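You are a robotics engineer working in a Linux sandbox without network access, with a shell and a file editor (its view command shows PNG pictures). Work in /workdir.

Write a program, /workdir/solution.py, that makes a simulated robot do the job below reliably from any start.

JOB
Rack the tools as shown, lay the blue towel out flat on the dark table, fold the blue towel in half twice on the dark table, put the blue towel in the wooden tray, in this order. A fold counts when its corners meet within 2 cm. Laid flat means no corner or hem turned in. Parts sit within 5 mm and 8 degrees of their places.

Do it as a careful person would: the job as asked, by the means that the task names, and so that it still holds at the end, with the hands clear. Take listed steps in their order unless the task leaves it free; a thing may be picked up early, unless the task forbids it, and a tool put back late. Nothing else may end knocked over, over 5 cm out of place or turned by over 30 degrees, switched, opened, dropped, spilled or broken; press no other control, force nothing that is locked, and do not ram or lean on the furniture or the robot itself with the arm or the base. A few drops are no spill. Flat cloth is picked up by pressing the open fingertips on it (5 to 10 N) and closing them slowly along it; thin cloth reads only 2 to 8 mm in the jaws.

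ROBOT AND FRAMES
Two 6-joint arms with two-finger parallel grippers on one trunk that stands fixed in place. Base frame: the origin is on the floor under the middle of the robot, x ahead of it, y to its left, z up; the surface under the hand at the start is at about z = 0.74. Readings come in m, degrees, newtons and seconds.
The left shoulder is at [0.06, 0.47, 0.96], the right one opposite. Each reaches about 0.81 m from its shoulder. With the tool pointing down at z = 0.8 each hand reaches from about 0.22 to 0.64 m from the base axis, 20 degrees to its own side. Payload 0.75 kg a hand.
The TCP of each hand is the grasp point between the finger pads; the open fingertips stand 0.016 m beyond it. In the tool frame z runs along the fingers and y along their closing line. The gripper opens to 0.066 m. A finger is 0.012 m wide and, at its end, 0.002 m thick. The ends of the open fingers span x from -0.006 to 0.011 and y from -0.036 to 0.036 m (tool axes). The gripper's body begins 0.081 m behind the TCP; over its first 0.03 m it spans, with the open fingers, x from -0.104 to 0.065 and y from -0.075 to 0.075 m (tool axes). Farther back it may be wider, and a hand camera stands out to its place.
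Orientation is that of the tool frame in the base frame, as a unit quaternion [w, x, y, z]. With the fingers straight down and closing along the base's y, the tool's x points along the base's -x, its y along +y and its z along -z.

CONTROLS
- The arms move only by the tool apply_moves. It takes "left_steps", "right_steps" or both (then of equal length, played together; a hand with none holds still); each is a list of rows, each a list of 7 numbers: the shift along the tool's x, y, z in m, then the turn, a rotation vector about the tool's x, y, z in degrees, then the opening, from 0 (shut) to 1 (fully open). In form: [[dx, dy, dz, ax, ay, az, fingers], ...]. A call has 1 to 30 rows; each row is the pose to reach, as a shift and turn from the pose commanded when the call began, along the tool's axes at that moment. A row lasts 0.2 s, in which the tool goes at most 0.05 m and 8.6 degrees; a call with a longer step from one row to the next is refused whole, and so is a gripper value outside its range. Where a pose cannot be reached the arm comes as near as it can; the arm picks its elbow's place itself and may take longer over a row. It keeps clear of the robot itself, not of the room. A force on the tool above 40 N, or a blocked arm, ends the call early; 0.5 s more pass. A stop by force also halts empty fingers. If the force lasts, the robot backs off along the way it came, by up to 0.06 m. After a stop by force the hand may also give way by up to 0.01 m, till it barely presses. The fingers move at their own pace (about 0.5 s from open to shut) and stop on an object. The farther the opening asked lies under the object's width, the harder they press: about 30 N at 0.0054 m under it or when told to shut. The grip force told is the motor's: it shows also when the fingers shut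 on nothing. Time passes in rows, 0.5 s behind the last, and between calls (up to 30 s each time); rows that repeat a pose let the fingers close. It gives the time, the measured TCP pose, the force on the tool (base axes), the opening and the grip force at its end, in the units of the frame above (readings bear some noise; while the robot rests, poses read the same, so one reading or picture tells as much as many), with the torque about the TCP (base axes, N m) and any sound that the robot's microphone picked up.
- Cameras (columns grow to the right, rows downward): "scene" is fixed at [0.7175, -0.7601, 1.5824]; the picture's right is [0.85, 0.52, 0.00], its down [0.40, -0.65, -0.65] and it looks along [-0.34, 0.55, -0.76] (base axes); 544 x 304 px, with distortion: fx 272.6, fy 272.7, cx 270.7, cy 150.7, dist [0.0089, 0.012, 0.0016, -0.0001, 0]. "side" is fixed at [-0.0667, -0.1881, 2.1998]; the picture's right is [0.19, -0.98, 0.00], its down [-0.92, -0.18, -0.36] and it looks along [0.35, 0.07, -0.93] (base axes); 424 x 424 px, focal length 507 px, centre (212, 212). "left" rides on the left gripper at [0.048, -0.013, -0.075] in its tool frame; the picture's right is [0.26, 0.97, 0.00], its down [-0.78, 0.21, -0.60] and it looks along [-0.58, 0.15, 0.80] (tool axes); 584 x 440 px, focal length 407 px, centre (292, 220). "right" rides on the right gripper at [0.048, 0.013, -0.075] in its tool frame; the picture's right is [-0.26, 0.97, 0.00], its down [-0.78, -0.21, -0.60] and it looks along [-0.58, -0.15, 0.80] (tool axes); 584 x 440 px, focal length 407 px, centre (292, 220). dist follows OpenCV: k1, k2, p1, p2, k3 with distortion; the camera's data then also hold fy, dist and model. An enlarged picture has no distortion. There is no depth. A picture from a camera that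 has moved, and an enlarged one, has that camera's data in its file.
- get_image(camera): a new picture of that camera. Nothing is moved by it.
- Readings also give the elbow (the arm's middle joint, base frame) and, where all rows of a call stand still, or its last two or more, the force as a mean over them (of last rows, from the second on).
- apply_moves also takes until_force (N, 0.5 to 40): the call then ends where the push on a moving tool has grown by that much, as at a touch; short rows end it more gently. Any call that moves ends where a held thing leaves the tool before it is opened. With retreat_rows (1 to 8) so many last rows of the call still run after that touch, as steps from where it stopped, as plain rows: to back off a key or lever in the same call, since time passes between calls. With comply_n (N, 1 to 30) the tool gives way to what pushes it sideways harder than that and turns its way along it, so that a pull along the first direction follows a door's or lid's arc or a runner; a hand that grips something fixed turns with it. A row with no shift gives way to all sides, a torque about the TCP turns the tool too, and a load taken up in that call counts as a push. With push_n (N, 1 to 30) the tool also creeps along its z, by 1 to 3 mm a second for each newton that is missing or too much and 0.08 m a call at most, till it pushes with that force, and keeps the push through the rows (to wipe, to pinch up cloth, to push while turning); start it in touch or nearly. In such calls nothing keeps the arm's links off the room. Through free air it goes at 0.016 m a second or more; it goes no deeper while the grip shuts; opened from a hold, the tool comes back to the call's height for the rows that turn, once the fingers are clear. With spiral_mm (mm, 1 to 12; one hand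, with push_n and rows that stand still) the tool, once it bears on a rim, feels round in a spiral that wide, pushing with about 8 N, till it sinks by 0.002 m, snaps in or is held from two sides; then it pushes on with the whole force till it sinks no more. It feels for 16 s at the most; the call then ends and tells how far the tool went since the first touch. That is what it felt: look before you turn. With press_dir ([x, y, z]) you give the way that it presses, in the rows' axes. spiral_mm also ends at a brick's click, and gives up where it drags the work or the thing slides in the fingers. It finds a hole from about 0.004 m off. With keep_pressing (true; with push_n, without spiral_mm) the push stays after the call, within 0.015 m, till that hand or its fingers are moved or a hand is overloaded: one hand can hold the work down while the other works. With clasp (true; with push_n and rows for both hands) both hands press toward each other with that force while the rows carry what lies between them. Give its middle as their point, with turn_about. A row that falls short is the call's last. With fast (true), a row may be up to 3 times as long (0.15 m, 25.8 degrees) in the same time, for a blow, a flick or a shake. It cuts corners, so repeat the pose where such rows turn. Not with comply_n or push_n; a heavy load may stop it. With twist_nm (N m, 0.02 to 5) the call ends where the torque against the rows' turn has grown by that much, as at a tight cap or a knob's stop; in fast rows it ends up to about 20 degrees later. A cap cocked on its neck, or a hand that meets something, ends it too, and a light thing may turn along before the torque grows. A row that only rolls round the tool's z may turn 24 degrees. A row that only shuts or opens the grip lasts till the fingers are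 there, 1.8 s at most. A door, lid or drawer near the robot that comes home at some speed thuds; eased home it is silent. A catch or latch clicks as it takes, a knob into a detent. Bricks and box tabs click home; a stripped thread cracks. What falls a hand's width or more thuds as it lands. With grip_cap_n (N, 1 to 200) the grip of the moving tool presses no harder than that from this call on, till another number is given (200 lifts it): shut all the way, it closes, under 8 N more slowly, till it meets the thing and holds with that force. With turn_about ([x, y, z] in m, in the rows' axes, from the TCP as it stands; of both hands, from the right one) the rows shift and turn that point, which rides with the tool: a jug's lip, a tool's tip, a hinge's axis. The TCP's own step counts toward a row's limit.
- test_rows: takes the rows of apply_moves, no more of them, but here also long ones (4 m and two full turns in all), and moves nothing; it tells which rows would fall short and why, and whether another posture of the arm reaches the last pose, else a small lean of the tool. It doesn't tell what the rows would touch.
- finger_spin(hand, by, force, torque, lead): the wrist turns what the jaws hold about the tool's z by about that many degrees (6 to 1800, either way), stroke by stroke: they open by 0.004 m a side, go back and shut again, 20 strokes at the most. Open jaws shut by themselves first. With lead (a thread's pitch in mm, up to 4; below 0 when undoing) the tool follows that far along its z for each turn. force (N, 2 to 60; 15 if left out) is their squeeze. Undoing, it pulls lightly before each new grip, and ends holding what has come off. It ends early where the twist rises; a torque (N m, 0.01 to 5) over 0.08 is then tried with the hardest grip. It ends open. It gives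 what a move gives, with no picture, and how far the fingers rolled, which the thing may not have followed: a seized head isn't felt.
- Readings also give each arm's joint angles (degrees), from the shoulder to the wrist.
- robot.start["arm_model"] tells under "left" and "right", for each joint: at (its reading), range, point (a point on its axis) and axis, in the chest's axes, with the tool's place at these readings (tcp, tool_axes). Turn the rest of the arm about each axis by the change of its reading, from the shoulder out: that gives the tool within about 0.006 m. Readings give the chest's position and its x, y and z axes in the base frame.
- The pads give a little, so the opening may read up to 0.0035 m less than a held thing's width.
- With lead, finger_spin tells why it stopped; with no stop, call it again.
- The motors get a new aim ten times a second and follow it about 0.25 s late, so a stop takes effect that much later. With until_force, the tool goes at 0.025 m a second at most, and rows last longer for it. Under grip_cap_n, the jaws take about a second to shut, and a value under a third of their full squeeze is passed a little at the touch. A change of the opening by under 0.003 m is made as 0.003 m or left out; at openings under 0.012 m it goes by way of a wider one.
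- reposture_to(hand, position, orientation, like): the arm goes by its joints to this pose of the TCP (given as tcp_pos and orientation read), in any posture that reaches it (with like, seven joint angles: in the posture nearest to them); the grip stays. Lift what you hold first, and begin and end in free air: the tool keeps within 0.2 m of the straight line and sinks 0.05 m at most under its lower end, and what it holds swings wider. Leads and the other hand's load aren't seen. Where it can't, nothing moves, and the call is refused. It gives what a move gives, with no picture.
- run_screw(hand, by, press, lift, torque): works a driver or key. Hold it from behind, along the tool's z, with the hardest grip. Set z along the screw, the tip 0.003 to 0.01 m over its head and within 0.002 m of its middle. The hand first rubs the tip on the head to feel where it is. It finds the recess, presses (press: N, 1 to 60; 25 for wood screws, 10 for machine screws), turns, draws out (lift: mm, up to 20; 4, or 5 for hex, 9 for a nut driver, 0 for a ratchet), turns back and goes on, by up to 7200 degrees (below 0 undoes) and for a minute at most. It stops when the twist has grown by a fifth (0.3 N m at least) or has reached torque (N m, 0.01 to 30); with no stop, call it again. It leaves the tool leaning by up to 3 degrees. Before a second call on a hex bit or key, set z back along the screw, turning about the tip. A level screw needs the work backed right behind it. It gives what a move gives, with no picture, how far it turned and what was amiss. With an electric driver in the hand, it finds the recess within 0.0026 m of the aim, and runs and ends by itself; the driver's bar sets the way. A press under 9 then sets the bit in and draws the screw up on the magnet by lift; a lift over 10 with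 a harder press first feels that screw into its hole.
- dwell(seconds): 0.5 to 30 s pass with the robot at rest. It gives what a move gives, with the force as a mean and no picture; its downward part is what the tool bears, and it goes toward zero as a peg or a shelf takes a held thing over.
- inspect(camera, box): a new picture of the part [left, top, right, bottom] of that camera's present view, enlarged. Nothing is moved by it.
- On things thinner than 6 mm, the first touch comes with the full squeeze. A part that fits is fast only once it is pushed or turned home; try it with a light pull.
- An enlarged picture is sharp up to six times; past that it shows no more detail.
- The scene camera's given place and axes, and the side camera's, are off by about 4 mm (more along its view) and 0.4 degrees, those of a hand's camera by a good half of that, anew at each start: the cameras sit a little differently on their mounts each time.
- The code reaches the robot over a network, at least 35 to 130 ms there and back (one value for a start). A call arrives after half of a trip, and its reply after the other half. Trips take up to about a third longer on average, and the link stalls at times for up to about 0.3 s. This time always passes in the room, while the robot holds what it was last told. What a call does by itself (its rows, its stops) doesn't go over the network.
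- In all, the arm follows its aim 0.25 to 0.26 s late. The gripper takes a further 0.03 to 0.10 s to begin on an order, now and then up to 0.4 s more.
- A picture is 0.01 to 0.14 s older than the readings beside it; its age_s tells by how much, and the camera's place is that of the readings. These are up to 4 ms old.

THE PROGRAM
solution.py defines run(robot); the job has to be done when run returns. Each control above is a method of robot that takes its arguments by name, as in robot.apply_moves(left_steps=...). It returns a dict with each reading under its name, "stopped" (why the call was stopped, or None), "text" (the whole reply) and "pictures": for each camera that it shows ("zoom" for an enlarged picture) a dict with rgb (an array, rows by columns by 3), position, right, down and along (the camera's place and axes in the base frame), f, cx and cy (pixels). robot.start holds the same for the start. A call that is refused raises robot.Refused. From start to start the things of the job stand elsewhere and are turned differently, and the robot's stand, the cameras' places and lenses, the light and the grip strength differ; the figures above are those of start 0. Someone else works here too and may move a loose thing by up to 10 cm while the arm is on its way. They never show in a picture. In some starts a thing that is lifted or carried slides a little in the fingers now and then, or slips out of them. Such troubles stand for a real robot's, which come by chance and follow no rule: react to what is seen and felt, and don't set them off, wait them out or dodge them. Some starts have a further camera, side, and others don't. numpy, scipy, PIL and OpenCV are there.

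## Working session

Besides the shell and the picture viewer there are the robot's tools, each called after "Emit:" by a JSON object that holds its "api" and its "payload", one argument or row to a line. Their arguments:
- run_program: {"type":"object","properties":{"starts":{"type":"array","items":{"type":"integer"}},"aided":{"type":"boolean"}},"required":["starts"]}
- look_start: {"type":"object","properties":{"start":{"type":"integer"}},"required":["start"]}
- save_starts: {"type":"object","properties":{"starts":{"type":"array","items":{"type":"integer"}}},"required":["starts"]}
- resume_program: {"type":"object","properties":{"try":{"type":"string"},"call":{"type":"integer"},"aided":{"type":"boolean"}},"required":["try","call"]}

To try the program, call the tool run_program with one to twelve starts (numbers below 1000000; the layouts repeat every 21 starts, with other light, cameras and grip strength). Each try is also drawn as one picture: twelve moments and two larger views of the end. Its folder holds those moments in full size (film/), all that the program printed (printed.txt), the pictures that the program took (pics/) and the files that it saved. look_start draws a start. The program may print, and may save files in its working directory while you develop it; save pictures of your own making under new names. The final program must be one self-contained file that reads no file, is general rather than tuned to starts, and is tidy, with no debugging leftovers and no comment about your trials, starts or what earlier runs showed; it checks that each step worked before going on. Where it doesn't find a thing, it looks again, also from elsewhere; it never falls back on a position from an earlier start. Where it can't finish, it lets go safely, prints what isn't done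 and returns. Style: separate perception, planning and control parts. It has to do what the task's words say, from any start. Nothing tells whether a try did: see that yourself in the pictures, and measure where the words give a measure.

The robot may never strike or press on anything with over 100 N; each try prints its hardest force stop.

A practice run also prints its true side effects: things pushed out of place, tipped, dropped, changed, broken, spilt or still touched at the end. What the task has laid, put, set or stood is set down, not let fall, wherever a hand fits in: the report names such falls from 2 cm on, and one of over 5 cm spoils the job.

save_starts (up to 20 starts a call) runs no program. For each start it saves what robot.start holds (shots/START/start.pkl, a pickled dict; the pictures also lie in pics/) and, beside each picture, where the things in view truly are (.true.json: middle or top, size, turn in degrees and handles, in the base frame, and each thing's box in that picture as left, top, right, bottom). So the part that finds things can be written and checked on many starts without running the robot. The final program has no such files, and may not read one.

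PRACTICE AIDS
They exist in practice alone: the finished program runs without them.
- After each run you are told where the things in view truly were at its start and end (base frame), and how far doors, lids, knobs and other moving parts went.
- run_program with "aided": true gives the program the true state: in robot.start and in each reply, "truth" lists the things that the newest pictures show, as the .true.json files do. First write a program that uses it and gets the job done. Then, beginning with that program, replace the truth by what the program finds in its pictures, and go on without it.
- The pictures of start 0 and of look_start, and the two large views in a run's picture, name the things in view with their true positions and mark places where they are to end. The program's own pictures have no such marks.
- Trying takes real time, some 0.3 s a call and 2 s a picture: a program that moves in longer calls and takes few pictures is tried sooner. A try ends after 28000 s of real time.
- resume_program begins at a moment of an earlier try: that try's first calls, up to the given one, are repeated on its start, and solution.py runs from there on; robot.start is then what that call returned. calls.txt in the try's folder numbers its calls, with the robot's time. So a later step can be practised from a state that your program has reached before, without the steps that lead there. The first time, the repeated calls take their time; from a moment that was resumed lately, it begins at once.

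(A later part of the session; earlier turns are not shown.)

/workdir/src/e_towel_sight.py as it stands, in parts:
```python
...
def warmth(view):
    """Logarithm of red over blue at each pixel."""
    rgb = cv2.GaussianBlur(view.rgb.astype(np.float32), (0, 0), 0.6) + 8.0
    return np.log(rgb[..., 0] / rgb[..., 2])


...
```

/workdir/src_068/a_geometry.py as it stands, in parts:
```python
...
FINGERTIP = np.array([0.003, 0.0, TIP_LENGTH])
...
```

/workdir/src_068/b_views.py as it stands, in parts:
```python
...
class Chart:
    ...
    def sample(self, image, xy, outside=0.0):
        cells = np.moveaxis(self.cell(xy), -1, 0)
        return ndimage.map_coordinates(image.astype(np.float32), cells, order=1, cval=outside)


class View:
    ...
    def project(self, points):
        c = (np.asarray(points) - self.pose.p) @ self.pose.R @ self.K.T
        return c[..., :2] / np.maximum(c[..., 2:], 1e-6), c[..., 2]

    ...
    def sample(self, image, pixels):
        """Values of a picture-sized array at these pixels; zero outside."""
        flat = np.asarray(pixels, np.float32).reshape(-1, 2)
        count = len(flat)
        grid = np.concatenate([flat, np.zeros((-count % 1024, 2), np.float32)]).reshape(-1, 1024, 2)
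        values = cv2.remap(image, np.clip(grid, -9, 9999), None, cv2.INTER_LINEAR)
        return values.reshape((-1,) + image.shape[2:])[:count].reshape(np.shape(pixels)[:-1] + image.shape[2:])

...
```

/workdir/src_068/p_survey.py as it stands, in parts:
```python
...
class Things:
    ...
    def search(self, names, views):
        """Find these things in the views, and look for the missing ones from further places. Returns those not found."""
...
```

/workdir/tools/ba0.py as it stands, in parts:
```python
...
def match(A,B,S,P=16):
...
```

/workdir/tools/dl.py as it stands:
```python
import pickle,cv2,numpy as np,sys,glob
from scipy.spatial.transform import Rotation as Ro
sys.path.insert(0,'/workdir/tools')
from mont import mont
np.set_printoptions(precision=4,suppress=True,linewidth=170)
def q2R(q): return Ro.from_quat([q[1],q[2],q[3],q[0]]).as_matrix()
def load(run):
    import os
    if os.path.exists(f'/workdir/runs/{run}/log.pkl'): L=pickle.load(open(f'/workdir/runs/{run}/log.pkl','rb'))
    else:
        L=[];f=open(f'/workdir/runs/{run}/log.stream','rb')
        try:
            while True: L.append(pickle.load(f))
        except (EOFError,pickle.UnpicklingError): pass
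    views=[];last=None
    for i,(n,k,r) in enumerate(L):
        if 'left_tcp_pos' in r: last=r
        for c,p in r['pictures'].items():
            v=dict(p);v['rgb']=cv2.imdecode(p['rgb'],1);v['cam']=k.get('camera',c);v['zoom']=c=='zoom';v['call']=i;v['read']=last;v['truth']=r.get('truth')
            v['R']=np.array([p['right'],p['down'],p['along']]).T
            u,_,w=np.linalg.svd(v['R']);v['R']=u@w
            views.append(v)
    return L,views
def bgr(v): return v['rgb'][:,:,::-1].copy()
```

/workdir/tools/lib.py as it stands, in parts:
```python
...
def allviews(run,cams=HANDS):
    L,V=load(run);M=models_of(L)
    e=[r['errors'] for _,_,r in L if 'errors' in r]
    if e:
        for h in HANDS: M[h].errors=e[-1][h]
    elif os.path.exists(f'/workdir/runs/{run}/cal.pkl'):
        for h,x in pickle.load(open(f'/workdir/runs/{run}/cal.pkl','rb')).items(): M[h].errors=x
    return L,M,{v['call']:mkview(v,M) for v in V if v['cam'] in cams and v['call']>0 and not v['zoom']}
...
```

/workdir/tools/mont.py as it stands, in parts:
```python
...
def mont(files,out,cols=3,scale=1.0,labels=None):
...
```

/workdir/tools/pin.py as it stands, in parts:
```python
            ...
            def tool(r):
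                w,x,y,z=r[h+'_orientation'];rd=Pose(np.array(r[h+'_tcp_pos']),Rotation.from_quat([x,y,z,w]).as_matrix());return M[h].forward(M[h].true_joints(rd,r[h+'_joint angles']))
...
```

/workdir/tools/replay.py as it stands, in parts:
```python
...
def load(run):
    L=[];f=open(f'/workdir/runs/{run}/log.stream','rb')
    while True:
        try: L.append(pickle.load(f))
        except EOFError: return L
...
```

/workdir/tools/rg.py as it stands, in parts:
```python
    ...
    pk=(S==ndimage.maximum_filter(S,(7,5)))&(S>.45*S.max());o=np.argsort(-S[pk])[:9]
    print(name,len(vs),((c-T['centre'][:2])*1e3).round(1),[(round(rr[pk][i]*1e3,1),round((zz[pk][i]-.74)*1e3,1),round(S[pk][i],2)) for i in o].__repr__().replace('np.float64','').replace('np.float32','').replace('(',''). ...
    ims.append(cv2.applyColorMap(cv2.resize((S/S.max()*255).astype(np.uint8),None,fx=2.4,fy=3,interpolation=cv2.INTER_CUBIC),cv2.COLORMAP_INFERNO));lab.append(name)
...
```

View /workdir/view/a.png

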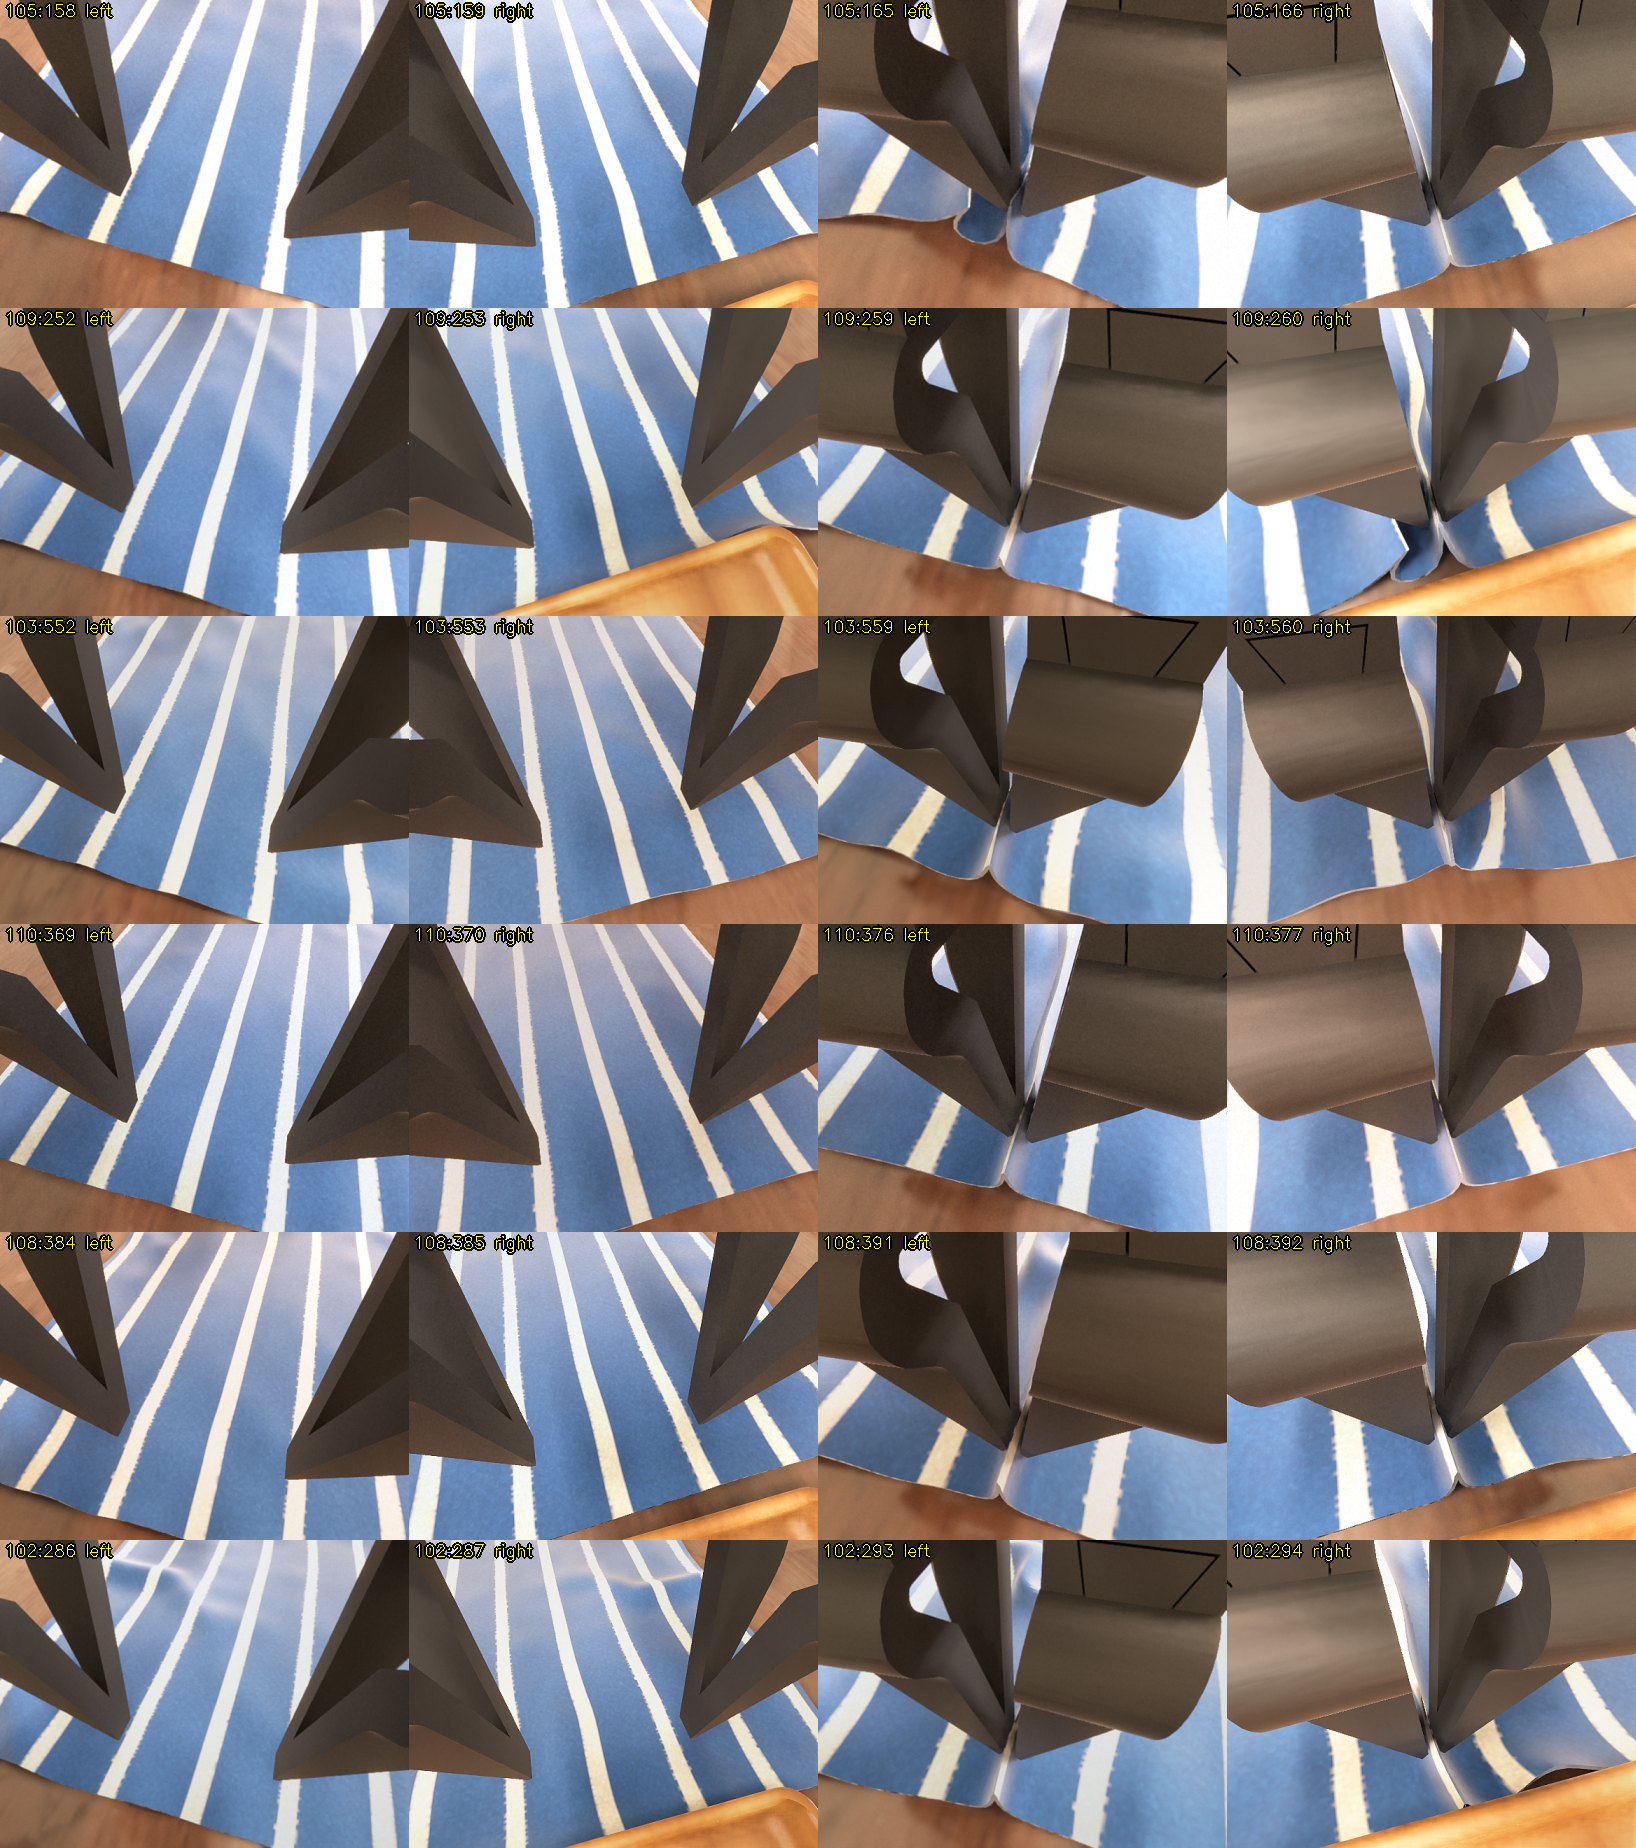

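```bash
cd /workdir/tools; sed -n 1,60p lib.py | cut -c1-200; sed -n 1,75p ../src/b_views.py
```

```text
import sys,glob,os
os.environ.setdefault('OMP_NUM_THREADS','1');os.environ.setdefault('OPENBLAS_NUM_THREADS','1')
sys.path.insert(0,'/workdir/tools')
from dl import *
for f in sorted(glob.glob('/workdir/src/*.py')): exec(compile(open(f).read(),f,'exec'))
def start_of(L):
    s=dict(L[0][2]);s['pictures']={c:{**p,'rgb':cv2.imdecode(p['rgb'],1)} for c,p in s['pictures'].items()};return s
def models_of(L):
    s=start_of(L);return {h:ArmModel(h,s) for h in HANDS}
def mkview(v,models):
    h=v['cam'];V=View(v,models.get(h),v['read'][h+'_gripper_width'] if h in HANDS else 0);V.call=v['call'];V.cam=h;V.truth=v.get('truth');V.read=v['read'];return V

def allviews(run,cams=HANDS):
    L,V=load(run);M=models_of(L)
    e=[r['errors'] for _,_,r in L if 'errors' in r]
    if e:
        for h in HANDS: M[h].errors=e[-1][h]
    elif os.path.exists(f'/workdir/runs/{run}/cal.pkl'):
        for h,x in pickle.load(open(f'/workdir/runs/{run}/cal.pkl','rb')).items(): M[h].errors=x
    return L,M,{v['call']:mkview(v,M) for v in V if v['cam'] in cams and v['call']>0 and not v['zoom']}
def tr(v,name):
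    for t in v.truth or []:
        if t['name']==name and 'top' not in t: return t
def up(im): return np.ascontiguousarray(im[::-1,::-1,::-1] if im.ndim==3 else im[::-1,::-1])
def truth(L,last=False):
    T={}
    for _,_,r in (L if last else L[::-1]):
        for t in r.get('truth') or []: T[t['name']+('T' if 'top' in t else '')]=t
    return T
# ======================================================================================
# Perception: views and calibration
# ======================================================================================

# One open finger's outline: (x, y, z) in the tool frame, y counted outward from its pad.
FINGER_SHAPE = np.array([[x, y, z] for z, xs, ys in ((0.017, (-0.007, 0.007), (0.0, 0.003)),
                                                     (-0.020, (-0.019, 0.019), (0.0, 0.013)),
                                                     (-0.050, (-0.029, 0.029), (0.0, 0.020)))
                         for x in xs for y in ys])


class Chart:
    """A level grid over the table; rows run along x and columns along y."""

    def __init__(self, low, high, step):
        self.low, self.step = np.array(low[:2], float), step
        self.shape = tuple(int(n) + 1 for n in np.round((np.array(high[:2]) - self.low) / step))

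    @classmethod
    def around(cls, centre, radius, step):
        return cls(np.asarray(centre)[:2] - radius, np.asarray(centre)[:2] + radius, step)

    def place(self, cells):
        return self.low + np.asarray(cells, float) * self.step

    def cell(self, xy):
        return (np.asarray(xy)[..., :2] - self.low) / self.step

    def places(self):
        return self.place(np.moveaxis(np.indices(self.shape), 0, -1))

    def sample(self, image, xy, outside=0.0):
        cells = np.moveaxis(self.cell(xy), -1, 0)
        return ndimage.map_coordinates(image.astype(np.float32), cells, order=1, cval=outside)


class View:
    """One picture with its camera. A hand camera's pose follows the calibration of its arm."""

    def __init__(self, picture, model=None, opening=MAX_OPENING):
        self.rgb = np.ascontiguousarray(picture["rgb"], np.uint8)
        self.K = np.array([[picture["f"], 0.0, picture["cx"] - 0.5],
                           [0.0, picture.get("fy", picture["f"]), picture["cy"] - 0.5], [0.0, 0.0, 1.0]])
        if "dist" in picture:
            self.rgb = cv2.undistort(self.rgb, self.K, np.array(picture["dist"], float))
        self.size = self.rgb.shape[1::-1]
        self.model, self.pose = model, camera_pose(picture)
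        self.clear = np.ones(self.rgb.shape[:2], np.uint8)
        self.edges = None
        if model is not None:
            self.joints = model.camera_joints(self.pose)
            self.update()
            self._hide_fingers(opening)

    def update(self):
        self.pose = self.model.true_camera(self.joints)
        self.tool = self.model.forward(self.joints + self.model.errors[:6])

    def _hide_fingers(self, opening):
        for side in (-1.0, 1.0):
            shape = (FINGER_SHAPE + [0.0, opening / 2, 0.0]) * [1.0, side, 1.0]
            self.hide(self.tool.p + shape @ self.tool.R.T, 8)

    def hide(self, points, margin=0):
        """Mark the outline of these points as blocked."""
        pixels, depth = self.project(points)
        if (depth > 0.005).sum() >= 3:
            hull = cv2.convexHull(np.clip(pixels[depth > 0.005], -5000, 5000).astype(np.int32))
            cv2.fillPoly(self.clear, [hull], 0)
            cv2.polylines(self.clear, [hull], True, 0, 2 * margin + 1)
            self.edges = None

    def hide_balls(self, centres, radii):
        pixels, depth = self.project(centres)
        for pixel, distance, radius in zip(pixels, depth, radii):
```

```bash
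cd /workdir/tools; cat > crest.py <<'EOF'
from lib import *
import re
ims=[];lab=[];out=[]
for f in sorted(glob.glob('/workdir/runs/06[89]_*/o.txt'))+sorted(glob.glob('/workdir/runs/051_*/o.txt')):
    run=f.split('/')[3];T=open(f).read().split('\n');calls=[];m=0
    for l in T:
        if ' stripe ' in l: m=1
        elif ' pinched ' in l and m: calls.append(int(l[1:].split()[0]));m=0
    if not calls: continue
    L,M,V=allviews(run)
    for n in calls:
        for c in (n+1,n+2):
            if c not in V: continue
            v=V[c];x,y=np.meshgrid(np.arange(.004,.030,.00025),np.arange(-.03,.03,.00025),indexing='ij')
            P=v.tool.p+np.stack([x,y,0*x+.004],-1)@v.tool.R.T;px=v.project(P)[0].astype(np.float32)
            ims.append(cv2.remap(v.rgb,px[...,0],px[...,1],1)[...,::-1].copy());lab.append(f'{run[:3]} {run[9:]}:{c}{v.cam[0]}');out.append((lab[-1],v))
    del L,V
pickle.dump([(a,v.rgb,v.K,v.pose,v.tool) for a,v in out],open('/tmp/crest.pkl','wb'))
mont(ims,'/workdir/view/a.png',8,1,lab)
EOF
rm -f ../view/a.png; python crest.py
```

```text
(no output)
```

View /workdir/view/a.png

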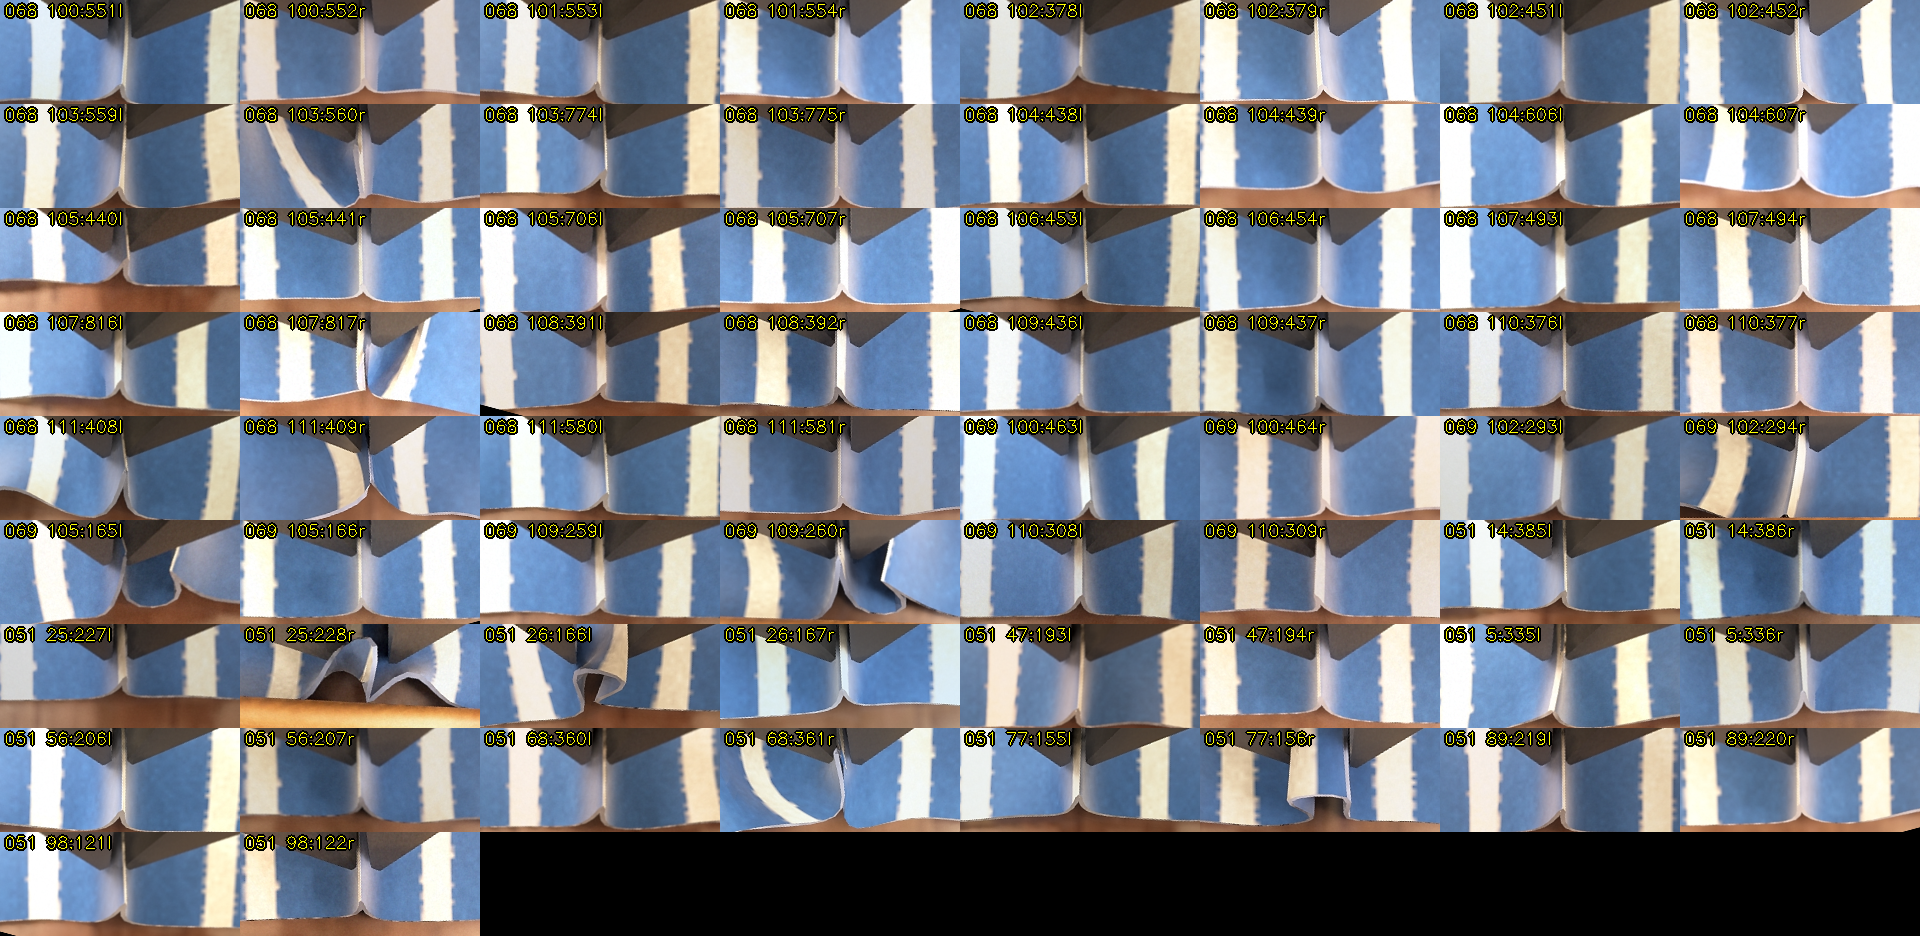

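```bash
cd /workdir/tools; cat > crest2.py <<'EOF'
from lib import *
class VV(View):
    def __init__(s,rgb,K,pose,tool): s.rgb,s.K,s.pose,s.tool=rgb,K,pose,tool;s.size=rgb.shape[1::-1]
def stripes_beside(view):
    side, ahead, aside = np.meshgrid((-1.0, 1.0), (0.0075, 0.0135), np.arange(0.004, 0.042, 0.0005), indexing="ij")
    spots = view.tool.p + (FINGERTIP + np.stack([ahead, side * aside, 0 * side], -1)) @ view.tool.R.T
    profile = view.sample(warmth(view), view.project(spots)[0])
    ridge = ndimage.gaussian_filter1d(profile, 3.0, mode="nearest") - ndimage.gaussian_filter1d(profile, 14.0, mode="nearest")
    return aside[0,0][ridge.argmax(-1)], ridge.max(-1)
for a,*r in pickle.load(open('/tmp/crest.pkl','rb')):
    v=VV(*r);p,s=stripes_beside(v);gap=p.sum(0)
    print(a,(p*1e3).round().astype(int).ravel(),(gap*1e3).round().astype(int),s.min().round(2),end=' | ' if a[-1]=='l' else '\n')
EOF
python crest2.py
```

```text
068 100:551l [18 18 33 32] [50 50] 0.26 | 068 100:552r [30 28 22 19] [51 47] 0.26
068 101:553l [19 19 32 33] [51 52] 0.26 | 068 101:554r [28 29 21 21] [49 49] 0.26
068 102:378l [18 19 31 31] [49 50] 0.27 | 068 102:379r [29 29 20 21] [48 50] 0.24
068 102:451l [18 21 31 31] [49 51] 0.27 | 068 102:452r [28 28 18 20] [46 48] 0.26
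068 103:559l [20 20 30 31] [50 51] 0.28 | 068 103:560r [23 19 20 19] [43 38] 0.28
068 103:774l [23 22 31 31] [53 53] 0.27 | 068 103:775r [29 28 21 19] [50 47] 0.28
068 104:438l [21 20 32 32] [52 52] 0.31 | 068 104:439r [29 30 19 21] [48 50] 0.27
068 104:606l [28 26 25 23] [52 48] 0.25 | 068 104:607r [22 22 28 27] [49 49] 0.23
068 105:440l [19 17 31 32] [50 49] 0.24 | 068 105:441r [29 29 22 22] [51 51] 0.27
068 105:706l [27 26 21 20] [48 45] 0.23 | 068 105:707r [22 23 28 29] [50 51] 0.28
068 106:453l [21 20 33 32] [53 52] 0.29 | 068 106:454r [30 28 21 20] [50 48] 0.28
068 107:493l [28 26 23 21] [51 47] 0.26 | 068 107:494r [20 22 27 29] [47 51] 0.25
068 107:816l [30 29 22 22] [52 51] 0.24 | 068 107:817r [20 18 13  9] [32 27] 0.25
068 108:391l [27 26 23 22] [50 47] 0.25 | 068 108:392r [21 21 30 28] [51 49] 0.28
068 109:436l [20 20 31 31] [51 51] 0.27 | 068 109:437r [29 29 21 20] [50 49] 0.31
068 110:376l [22 22 30 28] [52 50] 0.28 | 068 110:377r [28 27 21 19] [49 46] 0.27
068 111:408l [18 20 33 31] [50 50] 0.24 | 068 111:409r [ 7  6 15 13] [21 18] 0.2
068 111:580l [22 21 33 33] [54 54] 0.29 | 068 111:581r [31 30 21 20] [51 49] 0.26
069 100:463l [27 30 23 22] [50 51] 0.28 | 069 100:464r [22 22 28 28] [50 50] 0.26
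069 102:293l [28 30 22 21] [50 50] 0.26 | 069 102:294r [21 22 28 30] [48 51] 0.34
069 105:165l [18 19 18 20] [35 39] 0.12 | 069 105:166r [29 28 21 20] [50 48] 0.3
069 109:259l [31 31 24 23] [55 54] 0.26 | 069 109:260r [24 23 11 13] [35 36] 0.19
069 110:308l [27 28 24 25] [51 52] 0.25 | 069 110:309r [23 21 28 31] [51 52] 0.28
051 14:385l [22 19 32 32] [54 51] 0.24 | 051 14:386r [29 27 20 19] [48 46] 0.29
051 25:227l [26 27 26 25] [52 52] 0.25 | 051 25:228r [24 26 24 16] [48 42] 0.17
051 26:166l [22 21 25 22] [47 43] 0.27 | 051 26:167r [23 23 28 28] [50 50] 0.27
051 47:193l [21 22 31 31] [52 52] 0.27 | 051 47:194r [29 29 21 19] [50 48] 0.28
051 5:335l [26 27 21 21] [47 48] 0.23 | 051 5:336r [21 22 28 30] [49 52] 0.27
051 56:206l [19 19 34 30] [52 48] 0.27 | 051 56:207r [29 29 20 19] [49 47] 0.32
051 68:360l [21 21 29 32] [50 53] 0.29 | 051 68:361r [26 24 21 18] [47 42] 0.29
051 77:155l [30 29 23 24] [53 53] 0.24 | 051 77:156r [25 24 23 17] [47 41] 0.26
051 89:219l [21 22 31 31] [52 52] 0.27 | 051 89:220r [29 28 20 21] [49 49] 0.27
051 98:121l [22 21 32 32] [53 53] 0.27 | 051 98:122r [30 29 18 19] [48 48] 0.28
```

```bash
cd /workdir; python - <<'EOF'
import re,glob
for f in sorted(glob.glob('runs/06[89]_*/o.txt')):
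    o=[];act=''
    for l in open(f):
        t=re.match(r'\[\d+ (\d+)s\]',l)
        if ' tip Corner' in l: act='D'
        if ' edge [' in l and 'packet' not in l and act=='': act='H'
        if 'no hold' in l: act+='!'
        if 'LOST' in l: act+='L'
        if 'no pinch plan' in l: act+='?'
        if ' stripe ' in l: act='F1'
        if ' surface ' in l: act='F2'
        if 'packet edge' in l: act='T'
        if ' MAP ' in l:
            m=re.search(r'share ([\d.]+).*un ([\d.]+)',l);s=float(m.group(1));o.append('%s%s'%(act,'%.0f'%(100*s) if not act.startswith(('F','T')) else '')+('(%s)'%m.group(2)[:3] if s>.92 else ''));act=''
    print(f[5:8],f[14:17],' '.join(o)[:230])
EOF
```

```text
068 100 21 D40 H91 96(1.8) H99(0.5) F1 H47 ?47 D64 H53 57 H14
068 101 21 D60 DL29 D55 H91 H98(0.5) F1 F2 T D43 H13
068 102 24 D52 H98(0.7) F1 H99(0.6) F1 F2 T
068 103 20 22 D51 H61 ?61 D48 H98(0.6) F1 F2 D51 H96(1.1) 96(1.1) H98(0.4)
068 104 22 D60 57 H85 86 H100(0.7) F1 H20 D53 H99(0.7) F1 F2 T T T
068 105 22 D56 H98(1.0) H99(0.9) F1 F2 D61 H83 H99(0.7) F1 F2 T T T
068 106 22 D59 H93(2.9) 92 H98(0.7) F1 H16 D40 H19 D55 H91 91
068 107 20 D58 H98(1.2) H99(0.5) F1 F2 H16 D49 H16 D53 H98(0.4)
068 108 20 D60 H99(0.6) F1 F2 T
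068 109 19 D58 H89 H99(0.7) F1 H19 D45 45 H16 D50
068 110 23 D54 H99(0.4) F1 F2 D54 H83 H84 H84 84 D57 H98(1.1)
068 111 20 D58 H89 89 H98(0.5) F1 H16 D56 H93(1.7) 98(0.8) F1 F2 T
069 100 20 D66 H78 82 H82 83 H83 83 D59 H87 89 H79 H99(0.4) F1
069 101 20 D54 H76 H81 82 H82 83 H81 80 D57 D49 D57 H93(2.2)
069 102 24 D57 H89 92 H90 H92(2.3) 96(1.7) H97(0.8) F1 F2 T T T T T
069 103 20 D58 H?18 D36 D36 H84 ?84 D35
069 104 22 D64 H90 90 H90 H86 86 D!17 D39 D54 H83 84
069 105 21 D56 H93(1.9) ?93(1.9) H99(0.4) F1 F2 T T T T T T T T T T T T
069 106 22 D!19 D!18 D50 H?17 D!14 D!19 D!14
069 107 20 D45 D!18 DL18 D52 H16 D!17 D33
069 108 20 D38 H17 D59 H81 ?81 H84 ?84 H?60 ?60 H84 84 D56 H73
069 109 19 D57 H88 88 H96(2.4) 97(2.2) H98(0.5) F1 F2 H14 D44 H15
069 110 23 D41 H17 D53 H20 D54 H98(0.8) F1 F2 T T T T
069 111 20 D56 H82 H?67 ?67 D58 H?74 ?73 D53 H96(0.8) ?96(0.8) ?96(0.7) ?96(0.8) ?96(0.8) ?96(0.8) ?96(0.8) ?96(0.8) ?96(0.8) ?96(0.8) ?96(0.8) ?96(0.8) ?96(0.7) ?96(0.8) ?96(0.7) ?96(0.8) ?96(0.7) ?96(0.7) ?96(0.8) ?96(0.8)
```

```bash
cd /workdir; cat src/p_survey.py; sed -n 1,52p src/g_planning.py
```

```text
# ======================================================================================
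# Control: first look round
# ======================================================================================

# Views for the calibration and the first search: spot on the table (y toward the hand's own
# side), yaw (toward that side), pitch, distance and lean.
SURVEY = (((0.46, 0.06), -55.0, 32.0, 0.42, 0.0),
          ((0.47, 0.16), -100.0, 18.0, 0.38, 10.0),
          ((0.42, 0.36), -120.0, 12.0, 0.38, -10.0),
          ((0.58, 0.26), -25.0, 28.0, 0.40, 12.0),
          ((0.38, 0.22), -20.0, 2.0, 0.34, -12.0),
          ((0.45, 0.44), 35.0, 15.0, 0.38, 0.0),
          ((0.55, 0.46), 0.0, 26.0, 0.40, -12.0),
          ((0.38, 0.50), -15.0, 10.0, 0.42, 0.0),
          ((0.38, 0.48), -85.0, 10.0, 0.42, 0.0))


def survey(body):
    """Look over the table with both hands and calibrate the arms on those views."""
    views = []
    for (x, y), yaw, pitch, distance, lean in SURVEY:
        goals = {hand: model.inverse(model.looking_at((x, SIDE[hand] * y, TABLE_Z), SIDE[hand] * yaw, pitch, distance, SIDE[hand] * lean))
                 for hand, model in body.models.items()}
        body.glide(goals, hold=2, grips=dict.fromkeys(HANDS, MAX_OPENING))
        views += [body.look(hand) for hand in HANDS]
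    calibrate(body.models, views)
    body.room.wall_y = free_width(views)
    return views


# Where on the table each thing is sought at first, as two corners, and the least fit by which it counts as seen.
TOOL_AREA = ((0.27, -0.15), (0.72, 0.66))
AREAS = dict(dict.fromkeys(SHAPES, TOOL_AREA), leaflet=((0.60, -0.20), (0.95, 0.60)), tray=((0.30, -0.65), (0.72, -0.05)))
LEAST_FIT = dict(dict.fromkeys(SHAPES, 0.5), stand=0.7, strainer=0.42, spoon=0.28)


class Things:
    """Where the rigid things are, as last seen; the room's solids follow."""

    def __init__(self, body):
        self.body, self.poses = body, {}

    def put(self, name, pose):
        self.poses[name] = pose
        self.body.room.solids[name] = solids_of(SHAPES[name], pose)

    def forget(self, name):
        self.poses.pop(name, None)
        self.body.room.solids.pop(name, None)

    def view_of(self, target, distance, pitch=15.0, avoid=(), hands=HANDS, subject=None):
        """A view from the nearer hand that can take it, or None."""
        for hand in sorted(hands, key=lambda hand: length(target - self.body.models[hand].shoulder)):
            planner = self.body.planners[hand]
            goal = planner.viewpoint(target, distance, pitch, avoid=avoid, subject=subject)
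            if goal is not None:
                self.body.travel({hand: goal}, hold=2, grips=None if len(planner.load) else {hand: MAX_OPENING})
                return self.body.look(hand)
        return None

    def seek(self, name, views, area):
        """Whether the views show the thing standing in that area; if so, its pose is noted."""
        taken = [solid for other, solids in self.body.room.solids.items() if other != name for solid in solids]
        found = find(SHAPES[name], views, *area, taken)
        note('seek', name, found and (round(found.fit, 2), found.pose.p))  #DEV
        if found is None or found.fit < LEAST_FIT[name]:
            return False
        self.put(name, found.pose)
        return True

    def search(self, names, views):
        """Find these things in the views, and look for the missing ones from further places. Returns those not found."""
        missing = [name for name in names if not self.seek(name, views, AREAS[name])]
        for pitch, along, out in product((25.0, 8.0), (0.75, 0.5, 0.25), (0.15, 0.7)):
            if not missing:
                break
            low, high = np.array(AREAS[missing[0]])
            view = self.view_of(at_height(low + (out, along) * (high - low), TABLE_Z), 0.36, pitch)
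            views = views + [view] * (view is not None)
            missing = [name for name in missing if not (view and any(self.seek(name, some, AREAS[name]) for some in ([view], views)))]
        return missing

    def sight_again(self, name):
        """Whether the thing is found by a new look: at its last place, round that, or anywhere."""
        if name not in self.poses:
            return not self.search([name], [])
        view = self.view_of(self.poses[name].p, 0.36, 10.0)
        found = view and align_standing(SHAPES[name], self.poses[name], [view], 0.003)
        note('again', name, found and round(found.fit, 2))  #DEV
        if not found or found.fit < LEAST_FIT[name]:
            return self.relocate(name, self.poses[name].p)
        self.put(name, found.pose)
        return True

    def relocate(self, name, near, height=0.0):
        """Whether a thing that is not where it was is found again: round this place at first, else anywhere."""
        self.forget(name)
        self.body.room.solids[name] = [Solid(near, TABLE_Z + max(SHAPES[name].height, height), radius=0.1 + SHAPES[name].reach)]
        views = []
        for pitch in (12.0, 28.0):
            view = self.view_of(at_height(near, TABLE_Z), 0.36, pitch, [view.pose.p for view in views])
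            views += [view] * (view is not None)
        return (bool(views) and self.seek(name, views, (near[:2] - 0.14, near[:2] + 0.14))) or not self.search([name], views)


# ======================================================================================
# Planning: free space, postures and routes
# ======================================================================================

class Solid:
    """An upright block with rounded edges; with no half sizes it is a cylinder."""

    def __init__(self, centre, top, half=(0.0, 0.0), yaw=0.0, radius=0.0):
        self.centre, self.top, self.half = np.array(centre[:2], float), top, np.array(half)
        self.axes, self.radius = turn(2, yaw)[:2, :2], radius

    def rim(self):
        return self.centre + (square_rim(9) * 2.0 * self.half) @ self.axes.T

    def ground_distance(self, points):
        return box_distance((points[..., :2] - self.centre) @ self.axes, self.half) - self.radius

    def distance(self, points):
        aside, above = self.ground_distance(points), points[..., 2] - self.top
        return np.hypot(np.maximum(aside, 0.0), np.maximum(above, 0.0)) + np.minimum(np.maximum(aside, above), 0.0)


class Room:
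    """The things that the arms have to keep clear of, by name."""

    def __init__(self):
        self.solids = {"base plate": [Solid((0.0, 0.0), 0.835, (0.185, 0.61))]}
        self.wall_y = 0.65

    def distance(self, points, ignore=()):
        nearest = self.wall_y - points[..., 1]
        for name, solids in self.solids.items():
            for solid in solids if name not in ignore else ():
                nearest = np.minimum(nearest, solid.distance(points))
        return nearest

    def crowding(self, centre, half, margin, over=TABLE_Z):
        """A cost for rectangles on the table: 1 for each thing above that height that they just touch, 0 beyond the margin."""
        cost = np.zeros(len(centre))
        for name, solids in self.solids.items():
            gaps = [np.full(len(centre), margin)]
            for solid in solids if name != "base plate" else ():
                if solid.top > over:
                    gaps.append(box_distance(solid.rim() - centre[:, None], half).min(-1) - solid.radius)
            cost += (1.0 - np.min(gaps, 0) / margin) ** 2
        return cost


SAG = 0.015  # how far under its path a travelling hand may hang

Choice = namedtuple("Choice", "index posture cost")
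```

```bash
cd /workdir; cat src/d_thing_sight.py | sed -n 1,190p | cut -c1-200
```

```text
# ======================================================================================
# Perception: finding the rigid things
# ======================================================================================

Sighting = namedtuple("Sighting", "pose fit")


def standing(place, yaw=0.0):
    return Pose(at_height(place, TABLE_Z), turn(2, yaw))


def edge_field(image):
    """The edges of a colour image with even contrast, as the cosine and sine of twice their normal's angle."""
    dx, dy = (cv2.Sobel(image, cv2.CV_32F, *order) / 8.0 for order in ((1, 0), (0, 1)))
    field = np.dstack([(dx * dx - dy * dy).sum(-1), 2.0 * (dx * dy).sum(-1)])
    return field / (cv2.GaussianBlur(np.hypot(field[..., 0], field[..., 1]), (0, 0), 1.5) + 0.03)[..., None]


def normal_code(tangents):
    """What the edge field holds on an edge that runs this way."""
    x, y = np.moveaxis(unit(tangents), -1, 0)
    return np.stack([y * y - x * x, -2.0 * x * y], -1)


def soft_picture(view, sigma):
    return cv2.GaussianBlur(np.sqrt(view.rgb.astype(np.float32) + 8.0), (0, 0), sigma)


def edge_pyramid(view):
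    if view.edges is None:
        view.edges = [edge_field(soft_picture(view, 0.8)) * view.clear[..., None]]
        for _ in range(4):
            view.edges.append(cv2.pyrDown(view.edges[-1]))
    return view.edges


def hide_edges_of(view, other):
    """Mark as blocked in the view what shows as an edge in the other, taken from the same place."""
    view.clear, view.edges = view.clear * (1.0 - np.minimum(length(edge_pyramid(other)[0]), 1.0)).astype(np.float32), None


def edge_support(shape, poses, view):
    """How well the view shows the contour at each of these poses, which are much alike: a sum, and the number of its points."""
    edges = shape.contour((view.pose.p - poses.p[0]) @ poses.R[0])
    points = poses.p[0] + edges[:, :3] @ poses.R[0].T
    seen = view.sees(points)
    if seen.sum() < 8:
        return np.zeros(len(poses.p)), 0
    pixels = view.project(poses.p[:, None] + edges[seen, :3] @ np.swapaxes(poses.R, 1, 2))[0]
    code = normal_code(view.project(points[seen] + 1e-4 * edges[seen, 3:] @ poses.R[0].T)[0] - pixels[0])
    level = int(np.clip(np.log2(length(pixels - pixels[0]).mean() + 1e-6) - 0.5, 0, 4))
    return (view.sample(edge_pyramid(view)[level], pixels / 2 ** level) * code).sum((1, 2)), seen.sum()


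def fit_of(shape, pose, views):
    """About 1 if all of the contour that is in view shows at this pose, about 0 if the thing is not there."""
    total, count = np.sum([[s[0], n] for view in views for s, n in [edge_support(shape, Pose(pose.p[None], pose.R[None]), view)]], 0)
    return total / (count + 20.0)


def align(shape, pose, views, spread, about=None):
    """The pose nearby at which the shape fits the views best.

    spread tells how far it may be shifted along and turned about the axes of a frame, by default the thing's own.
    """
    about, spread = about or pose, np.array(spread, float)
    random = np.random.default_rng(0)
    mean, covariance = np.zeros(6), np.eye(6)

    def moved(steps):
        R = about.R @ from_rotvec(steps[..., 3:] * spread[3:]) @ about.R.T
        return Pose(about.p + (steps[..., :3] * spread[:3]) @ about.R.T + R @ (pose.p - about.p), R @ pose.R)

    for _ in range(5 + 3 * np.count_nonzero(spread)):
        steps = np.vstack([mean, random.multivariate_normal(mean, covariance, 40 * np.count_nonzero(spread))]) * (spread > 0)
        sums, counts = zip(*(edge_support(shape, moved(steps), view) for view in views))
        best = steps[np.argsort(0.002 * (steps ** 2).sum(1) - np.sum(sums, 0) / (sum(counts) + 20.0))[:len(steps) // 6]]
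        covariance = 0.25 * covariance + 0.75 * (best - mean).T @ (best - mean) / len(best)
        mean = best.mean(0)
    found = Pose(moved(mean).p, nearest_rotation(moved(mean).R))
    return max((Sighting(choice, fit_of(shape, choice, views)) for choice in (found, pose)), key=lambda sighting: sighting.fit)


def align_standing(shape, pose, views, shift=0.003):
    return align(shape, pose, views, (shift, shift, 0.0, 0.0, 0.0, 500.0 * shift * np.sign(np.ptp(shape.yaws))))


def align_end(shape, pose, view, top):
    """Where the top or the foot of a standing thing shows in a close view, which may itself be some millimetres off."""
    end = Slice(shape, shape.height - 0.04, shape.height) if top else Slice(shape, 0.0, 0.022)
    return align_standing(end, align(end, pose, [view], (0.004, 0.004, 0.0, 0.0, 0.0, 0.0)).pose, [view], 0.001)


def level_field(views, chart, z):
    """The edges that the views agree on at this height, on the chart."""
    total, weight = np.zeros(chart.shape + (2,), np.float32), np.full(chart.shape, 0.7, np.float32)
    for view in views:
        seen = cv2.erode(view.coverage(chart, z, 0.35).astype(np.uint8), disc(2))
        if seen.any():
            blur = max(0.4 * chart.step * view.K[0, 0] / (view.pose.p[2] - z), 0.6)
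            total += edge_field(view.flatten(soft_picture(view, blur), chart, z)) * seen[..., None]
            weight += seen
    return cv2.GaussianBlur(total / weight[..., None], (0, 0), 0.8)


def red_spots(views, chart, z):
    """From 0 to 1: how much each cell looks like a small spot that is redder than wood or copper."""
    total, weight = np.zeros(chart.shape, np.float32), np.full(chart.shape, 0.3, np.float32)
    for view in views:
        red, green, blue = np.moveaxis(soft_picture(view, 1.0) ** 2, -1, 0)
        tint, seen = view.flatten((red - green - 1.2 * np.abs(green - blue)) / red, chart, z), view.coverage(chart, z, 0.35)
        total += seen * np.clip(8.0 * (tint - np.maximum(masked_blur(tint, seen, 0.01 / chart.step), 0.0)), 0.0, 1.0)
        weight += seen
    return cv2.GaussianBlur(total / weight, (0, 0), 0.002 / chart.step)


def redness(views, point):
    """From 0 to 1: how plainly a red spot shows at the point."""
    chart = Chart.around(point, 0.03, 0.002)
    return min(red_spots(views, chart, point[2])[13:-13, 13:-13].max() / 0.35, 1.0)


def likely_places(shape, views, chart, allowed, count):
    """The poses on the allowed cells of the chart where the shape's level edges show best."""
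    edges = shape.level_edges
    half = int(shape.reach / chart.step) + 2
    wide = Chart(chart.low - half * chart.step, chart.place(np.array(chart.shape) - 1 + half), chart.step)
    fields = {z: level_field(views, wide, TABLE_Z + z) for z in np.unique(edges[:, 2])}
    red = None if shape.red_spot is None else red_spots(views, wide, TABLE_Z + shape.red_spot[2])
    best, best_yaw = np.full((2,) + chart.shape, -1.0, np.float32)
    for yaw in np.arange(shape.yaws[0], shape.yaws[1] + 1e-6, np.degrees(2.0 * chart.step / shape.reach)):
        R = turn(2, yaw)[:2, :2]
        cells, code = np.round(edges[:, :2] @ R.T / chart.step).astype(int) + half, normal_code((edges[:, 3:5] @ R.T)[:, ::-1])
        score = np.zeros(chart.shape, np.float32)
        for z, field in fields.items():
            kernel = np.zeros((2 * half + 1,) * 2 + (2,), np.float32)
            np.add.at(kernel, tuple(cells[edges[:, 2] == z].T), code[edges[:, 2] == z])
            score += cv2.matchTemplate(field, kernel, cv2.TM_CCORR)
        if red is not None:
            row, column = np.round(R @ shape.red_spot[:2] / chart.step).astype(int) + half
            score *= red[row:row + chart.shape[0], column:column + chart.shape[1]]
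        best_yaw[score > best] = yaw
        best = np.maximum(best, score)
    best *= allowed
    peaks = np.argwhere((best == ndimage.maximum_filter(best, int(0.02 / chart.step))) & (best > 0.4 * best.max()))
    peaks = sorted(peaks, key=lambda cell: -best[tuple(cell)])[:count]
    return [standing(chart.place(cell), best_yaw[tuple(cell)]) for cell in peaks]


def nearest_views(shape, pose, views, count=5):
    """The views that show the most of a thing at this pose from the nearest."""
    points = pose.p + shape.edges[::3, :3] @ pose.R.T
    return sorted(views, key=lambda view: -view.sees(points).mean() / length(view.pose.p - pose.p))[:count]


def find(shape, views, low, high, taken):
    """The best sighting of a thing that stands between these corners and off the solids that are taken; or None."""
    chart = Chart(low, high, max(0.0015, shape.reach / 45))
    places = chart.places()
    allowed = np.all([np.ones(chart.shape, bool)] + [solid.ground_distance(places) > 0.008 + 0.014 * (shape.red_spot is not None) for solid in taken], 0)
    sightings = [align_standing(shape, pose, nearest_views(shape, pose, views)) for pose in likely_places(shape, views, chart, allowed, 3)]
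    if shape.red_spot is not None:
        sightings = [Sighting(pose, fit * redness(views, pose.p + pose.R @ shape.red_spot)) for pose, fit in sightings]
    return max(sightings, key=lambda sighting: sighting.fit, default=None)


def align_held(shape, held, pivot, view, slide):
    """How a thing lies in the fingers, in the tool frame, if it may have slid about so far from there and swung about its pivot."""
    grip = within(view.tool, Pose(held.p + held.R @ pivot, np.eye(3)))
    found = align(shape, within(view.tool, held), [view], (slide, 0.0, slide, 0.0, 1500.0 * slide, 0.0), grip)
    return Sighting(relative(view.tool, found.pose), found.fit)


def free_width(views):
    """How far to the left the table is seen to run before a wall rises from it."""
    chart = Chart((0.27, 0.55), (0.85, 0.95), 0.004)
    seen = np.any([view.coverage(chart, sine=0.35) for view in views], 0).sum(0)
    ends = (level_field(views, chart, TABLE_Z)[..., 0].sum(0) > 0.1 * (seen + 20)) | (seen < 5)
    return chart.place((0, np.argmax(np.append(ends, True))))[1] - 0.008


def outline_of(shape, pose):
    return pose.p + shape.edges[:, :3] @ pose.R.T


def solids_of(shape, pose):
    yaw = bearing(pose.R[:, 0])
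    return [Solid(pose.p + pose.R @ (x, y, 0.0), pose.p[2] + top, (a, b), yaw, radius) for x, y, a, b, radius, top in shape.blocks]
```

```bash
cd /workdir; grep -h -B2 "no hold" runs/069_start10[467]/o.txt | grep "no hold" | sed 's/np.float64//g; s/array//g' | cut -c1-190; grep -c "no hold" runs/068_*/o.txt | tr '\n' ' '; for s in 106 107; do grep -B4 -m1 "no hold" runs/069_start$s/o.txt | cut -c1-150; done
```

```text
[255 444s] no hold {'left': ([0.495 , 0.0976, 0.767 ]), 'right': ([ 0.495 , -0.2676,  0.767 ])} {'left': (-172.76117497425463), 'right': (-17.21323405910757)}
[37 76s] no hold {'left': ([0.495 , 0.0898, 0.767 ]), 'right': ([ 0.495 , -0.2498,  0.767 ])} {'left': (-12.54107871602065), 'right': (-9.950003272577916)}
[103 209s] no hold {'left': ([0.495 , 0.0833, 0.767 ]), 'right': ([ 0.495 , -0.2433,  0.767 ])} {'left': (-172.2644136277141), 'right': (-193.5831661291678)}
[269 535s] no hold {'left': ([0.495 , 0.0857, 0.767 ]), 'right': ([ 0.495 , -0.2457,  0.767 ])} {'left': (-156.20597834210835), 'right': (-12.409948233456817)}
[315 622s] no hold {'left': ([0.495 , 0.0942, 0.767 ]), 'right': ([ 0.495 , -0.2542,  0.767 ])} {'left': (-165.42116234174202), 'right': (-1.6389858483586508)}
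[380 762s] no hold {'left': ([0.495 , 0.0829, 0.767 ]), 'right': ([ 0.495 , -0.2429,  0.767 ])} {'left': (-11.106765985200923), 'right': (-172.4025049357689)}
[123 248s] no hold {'left': ([0.495 , 0.0274, 0.767 ]), 'right': ([ 0.495 , -0.3374,  0.767 ])} {'left': (-167.7281123675785), 'right': (-187.47671677044167)}
[360 713s] no hold {'left': ([0.495 , 0.0265, 0.767 ]), 'right': ([ 0.495 , -0.3365,  0.767 ])} {'left': (-169.43755152095483), 'right': (-184.80262138860948)}
runs/068_start100/o.txt:0 runs/068_start101/o.txt:0 runs/068_start102/o.txt:0 runs/068_start103/o.txt:0 runs/068_start104/o.txt:0 runs/068_start105/o.txt:0 runs/068_start106/o.txt:0 runs/068_start107/o.txt:0 runs/068_start108/o.txt:0 runs/068_start109/o.txt:0 runs/068_start110/o.txt:0 runs/068_start111/o.txt:0 [25 52s] pressed [ 0.0004 -0.0003  0.0001] left pos [341.4 -54.1 757.7] lag [ 1.6 -4.4  3. ] F [-3.8  6.7  7.7] w 0.0562 0.7
[26 55s] pinched left 2.5/12
[34 71s] hung [175 -22 792] [210  94 982] [ 232 -181  823] [ 207 -256  989] open 0.31
[36 74s] dipped [170 -17 695] [211  92 886] [ 237 -177  720] [ 208 -255  885] open 0.3
[37 76s] no hold {'left': array([0.495 , 0.0898, 0.767 ]), 'right': array([ 0.495 , -0.2498,  0.767 ])} {'left': np.float64(-12.54107871602065), 'righ
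[111 225s] pressed [ 0.0015 -0.0007 -0.0015] left pos [325.6 -37.8 756.7] lag [-1.4  2.   3. ] F [-2.6  4.8  7.9] w 0.0563 1.2
[112 228s] pinched left 2.3/13
[120 244s] hung [225  22 981] [204 -11 962] [ 236 -330 1012] [ 260 -258  829] open 0.23
[122 246s] dipped [223  23 889] [203 -11 868] [ 236 -331  908] [ 268 -246  741] open 0.23
[123 248s] no hold {'left': array([0.495 , 0.0274, 0.767 ]), 'right': array([ 0.495 , -0.3374,  0.767 ])} {'left': np.float64(-167.7281123675785), 'ri
```

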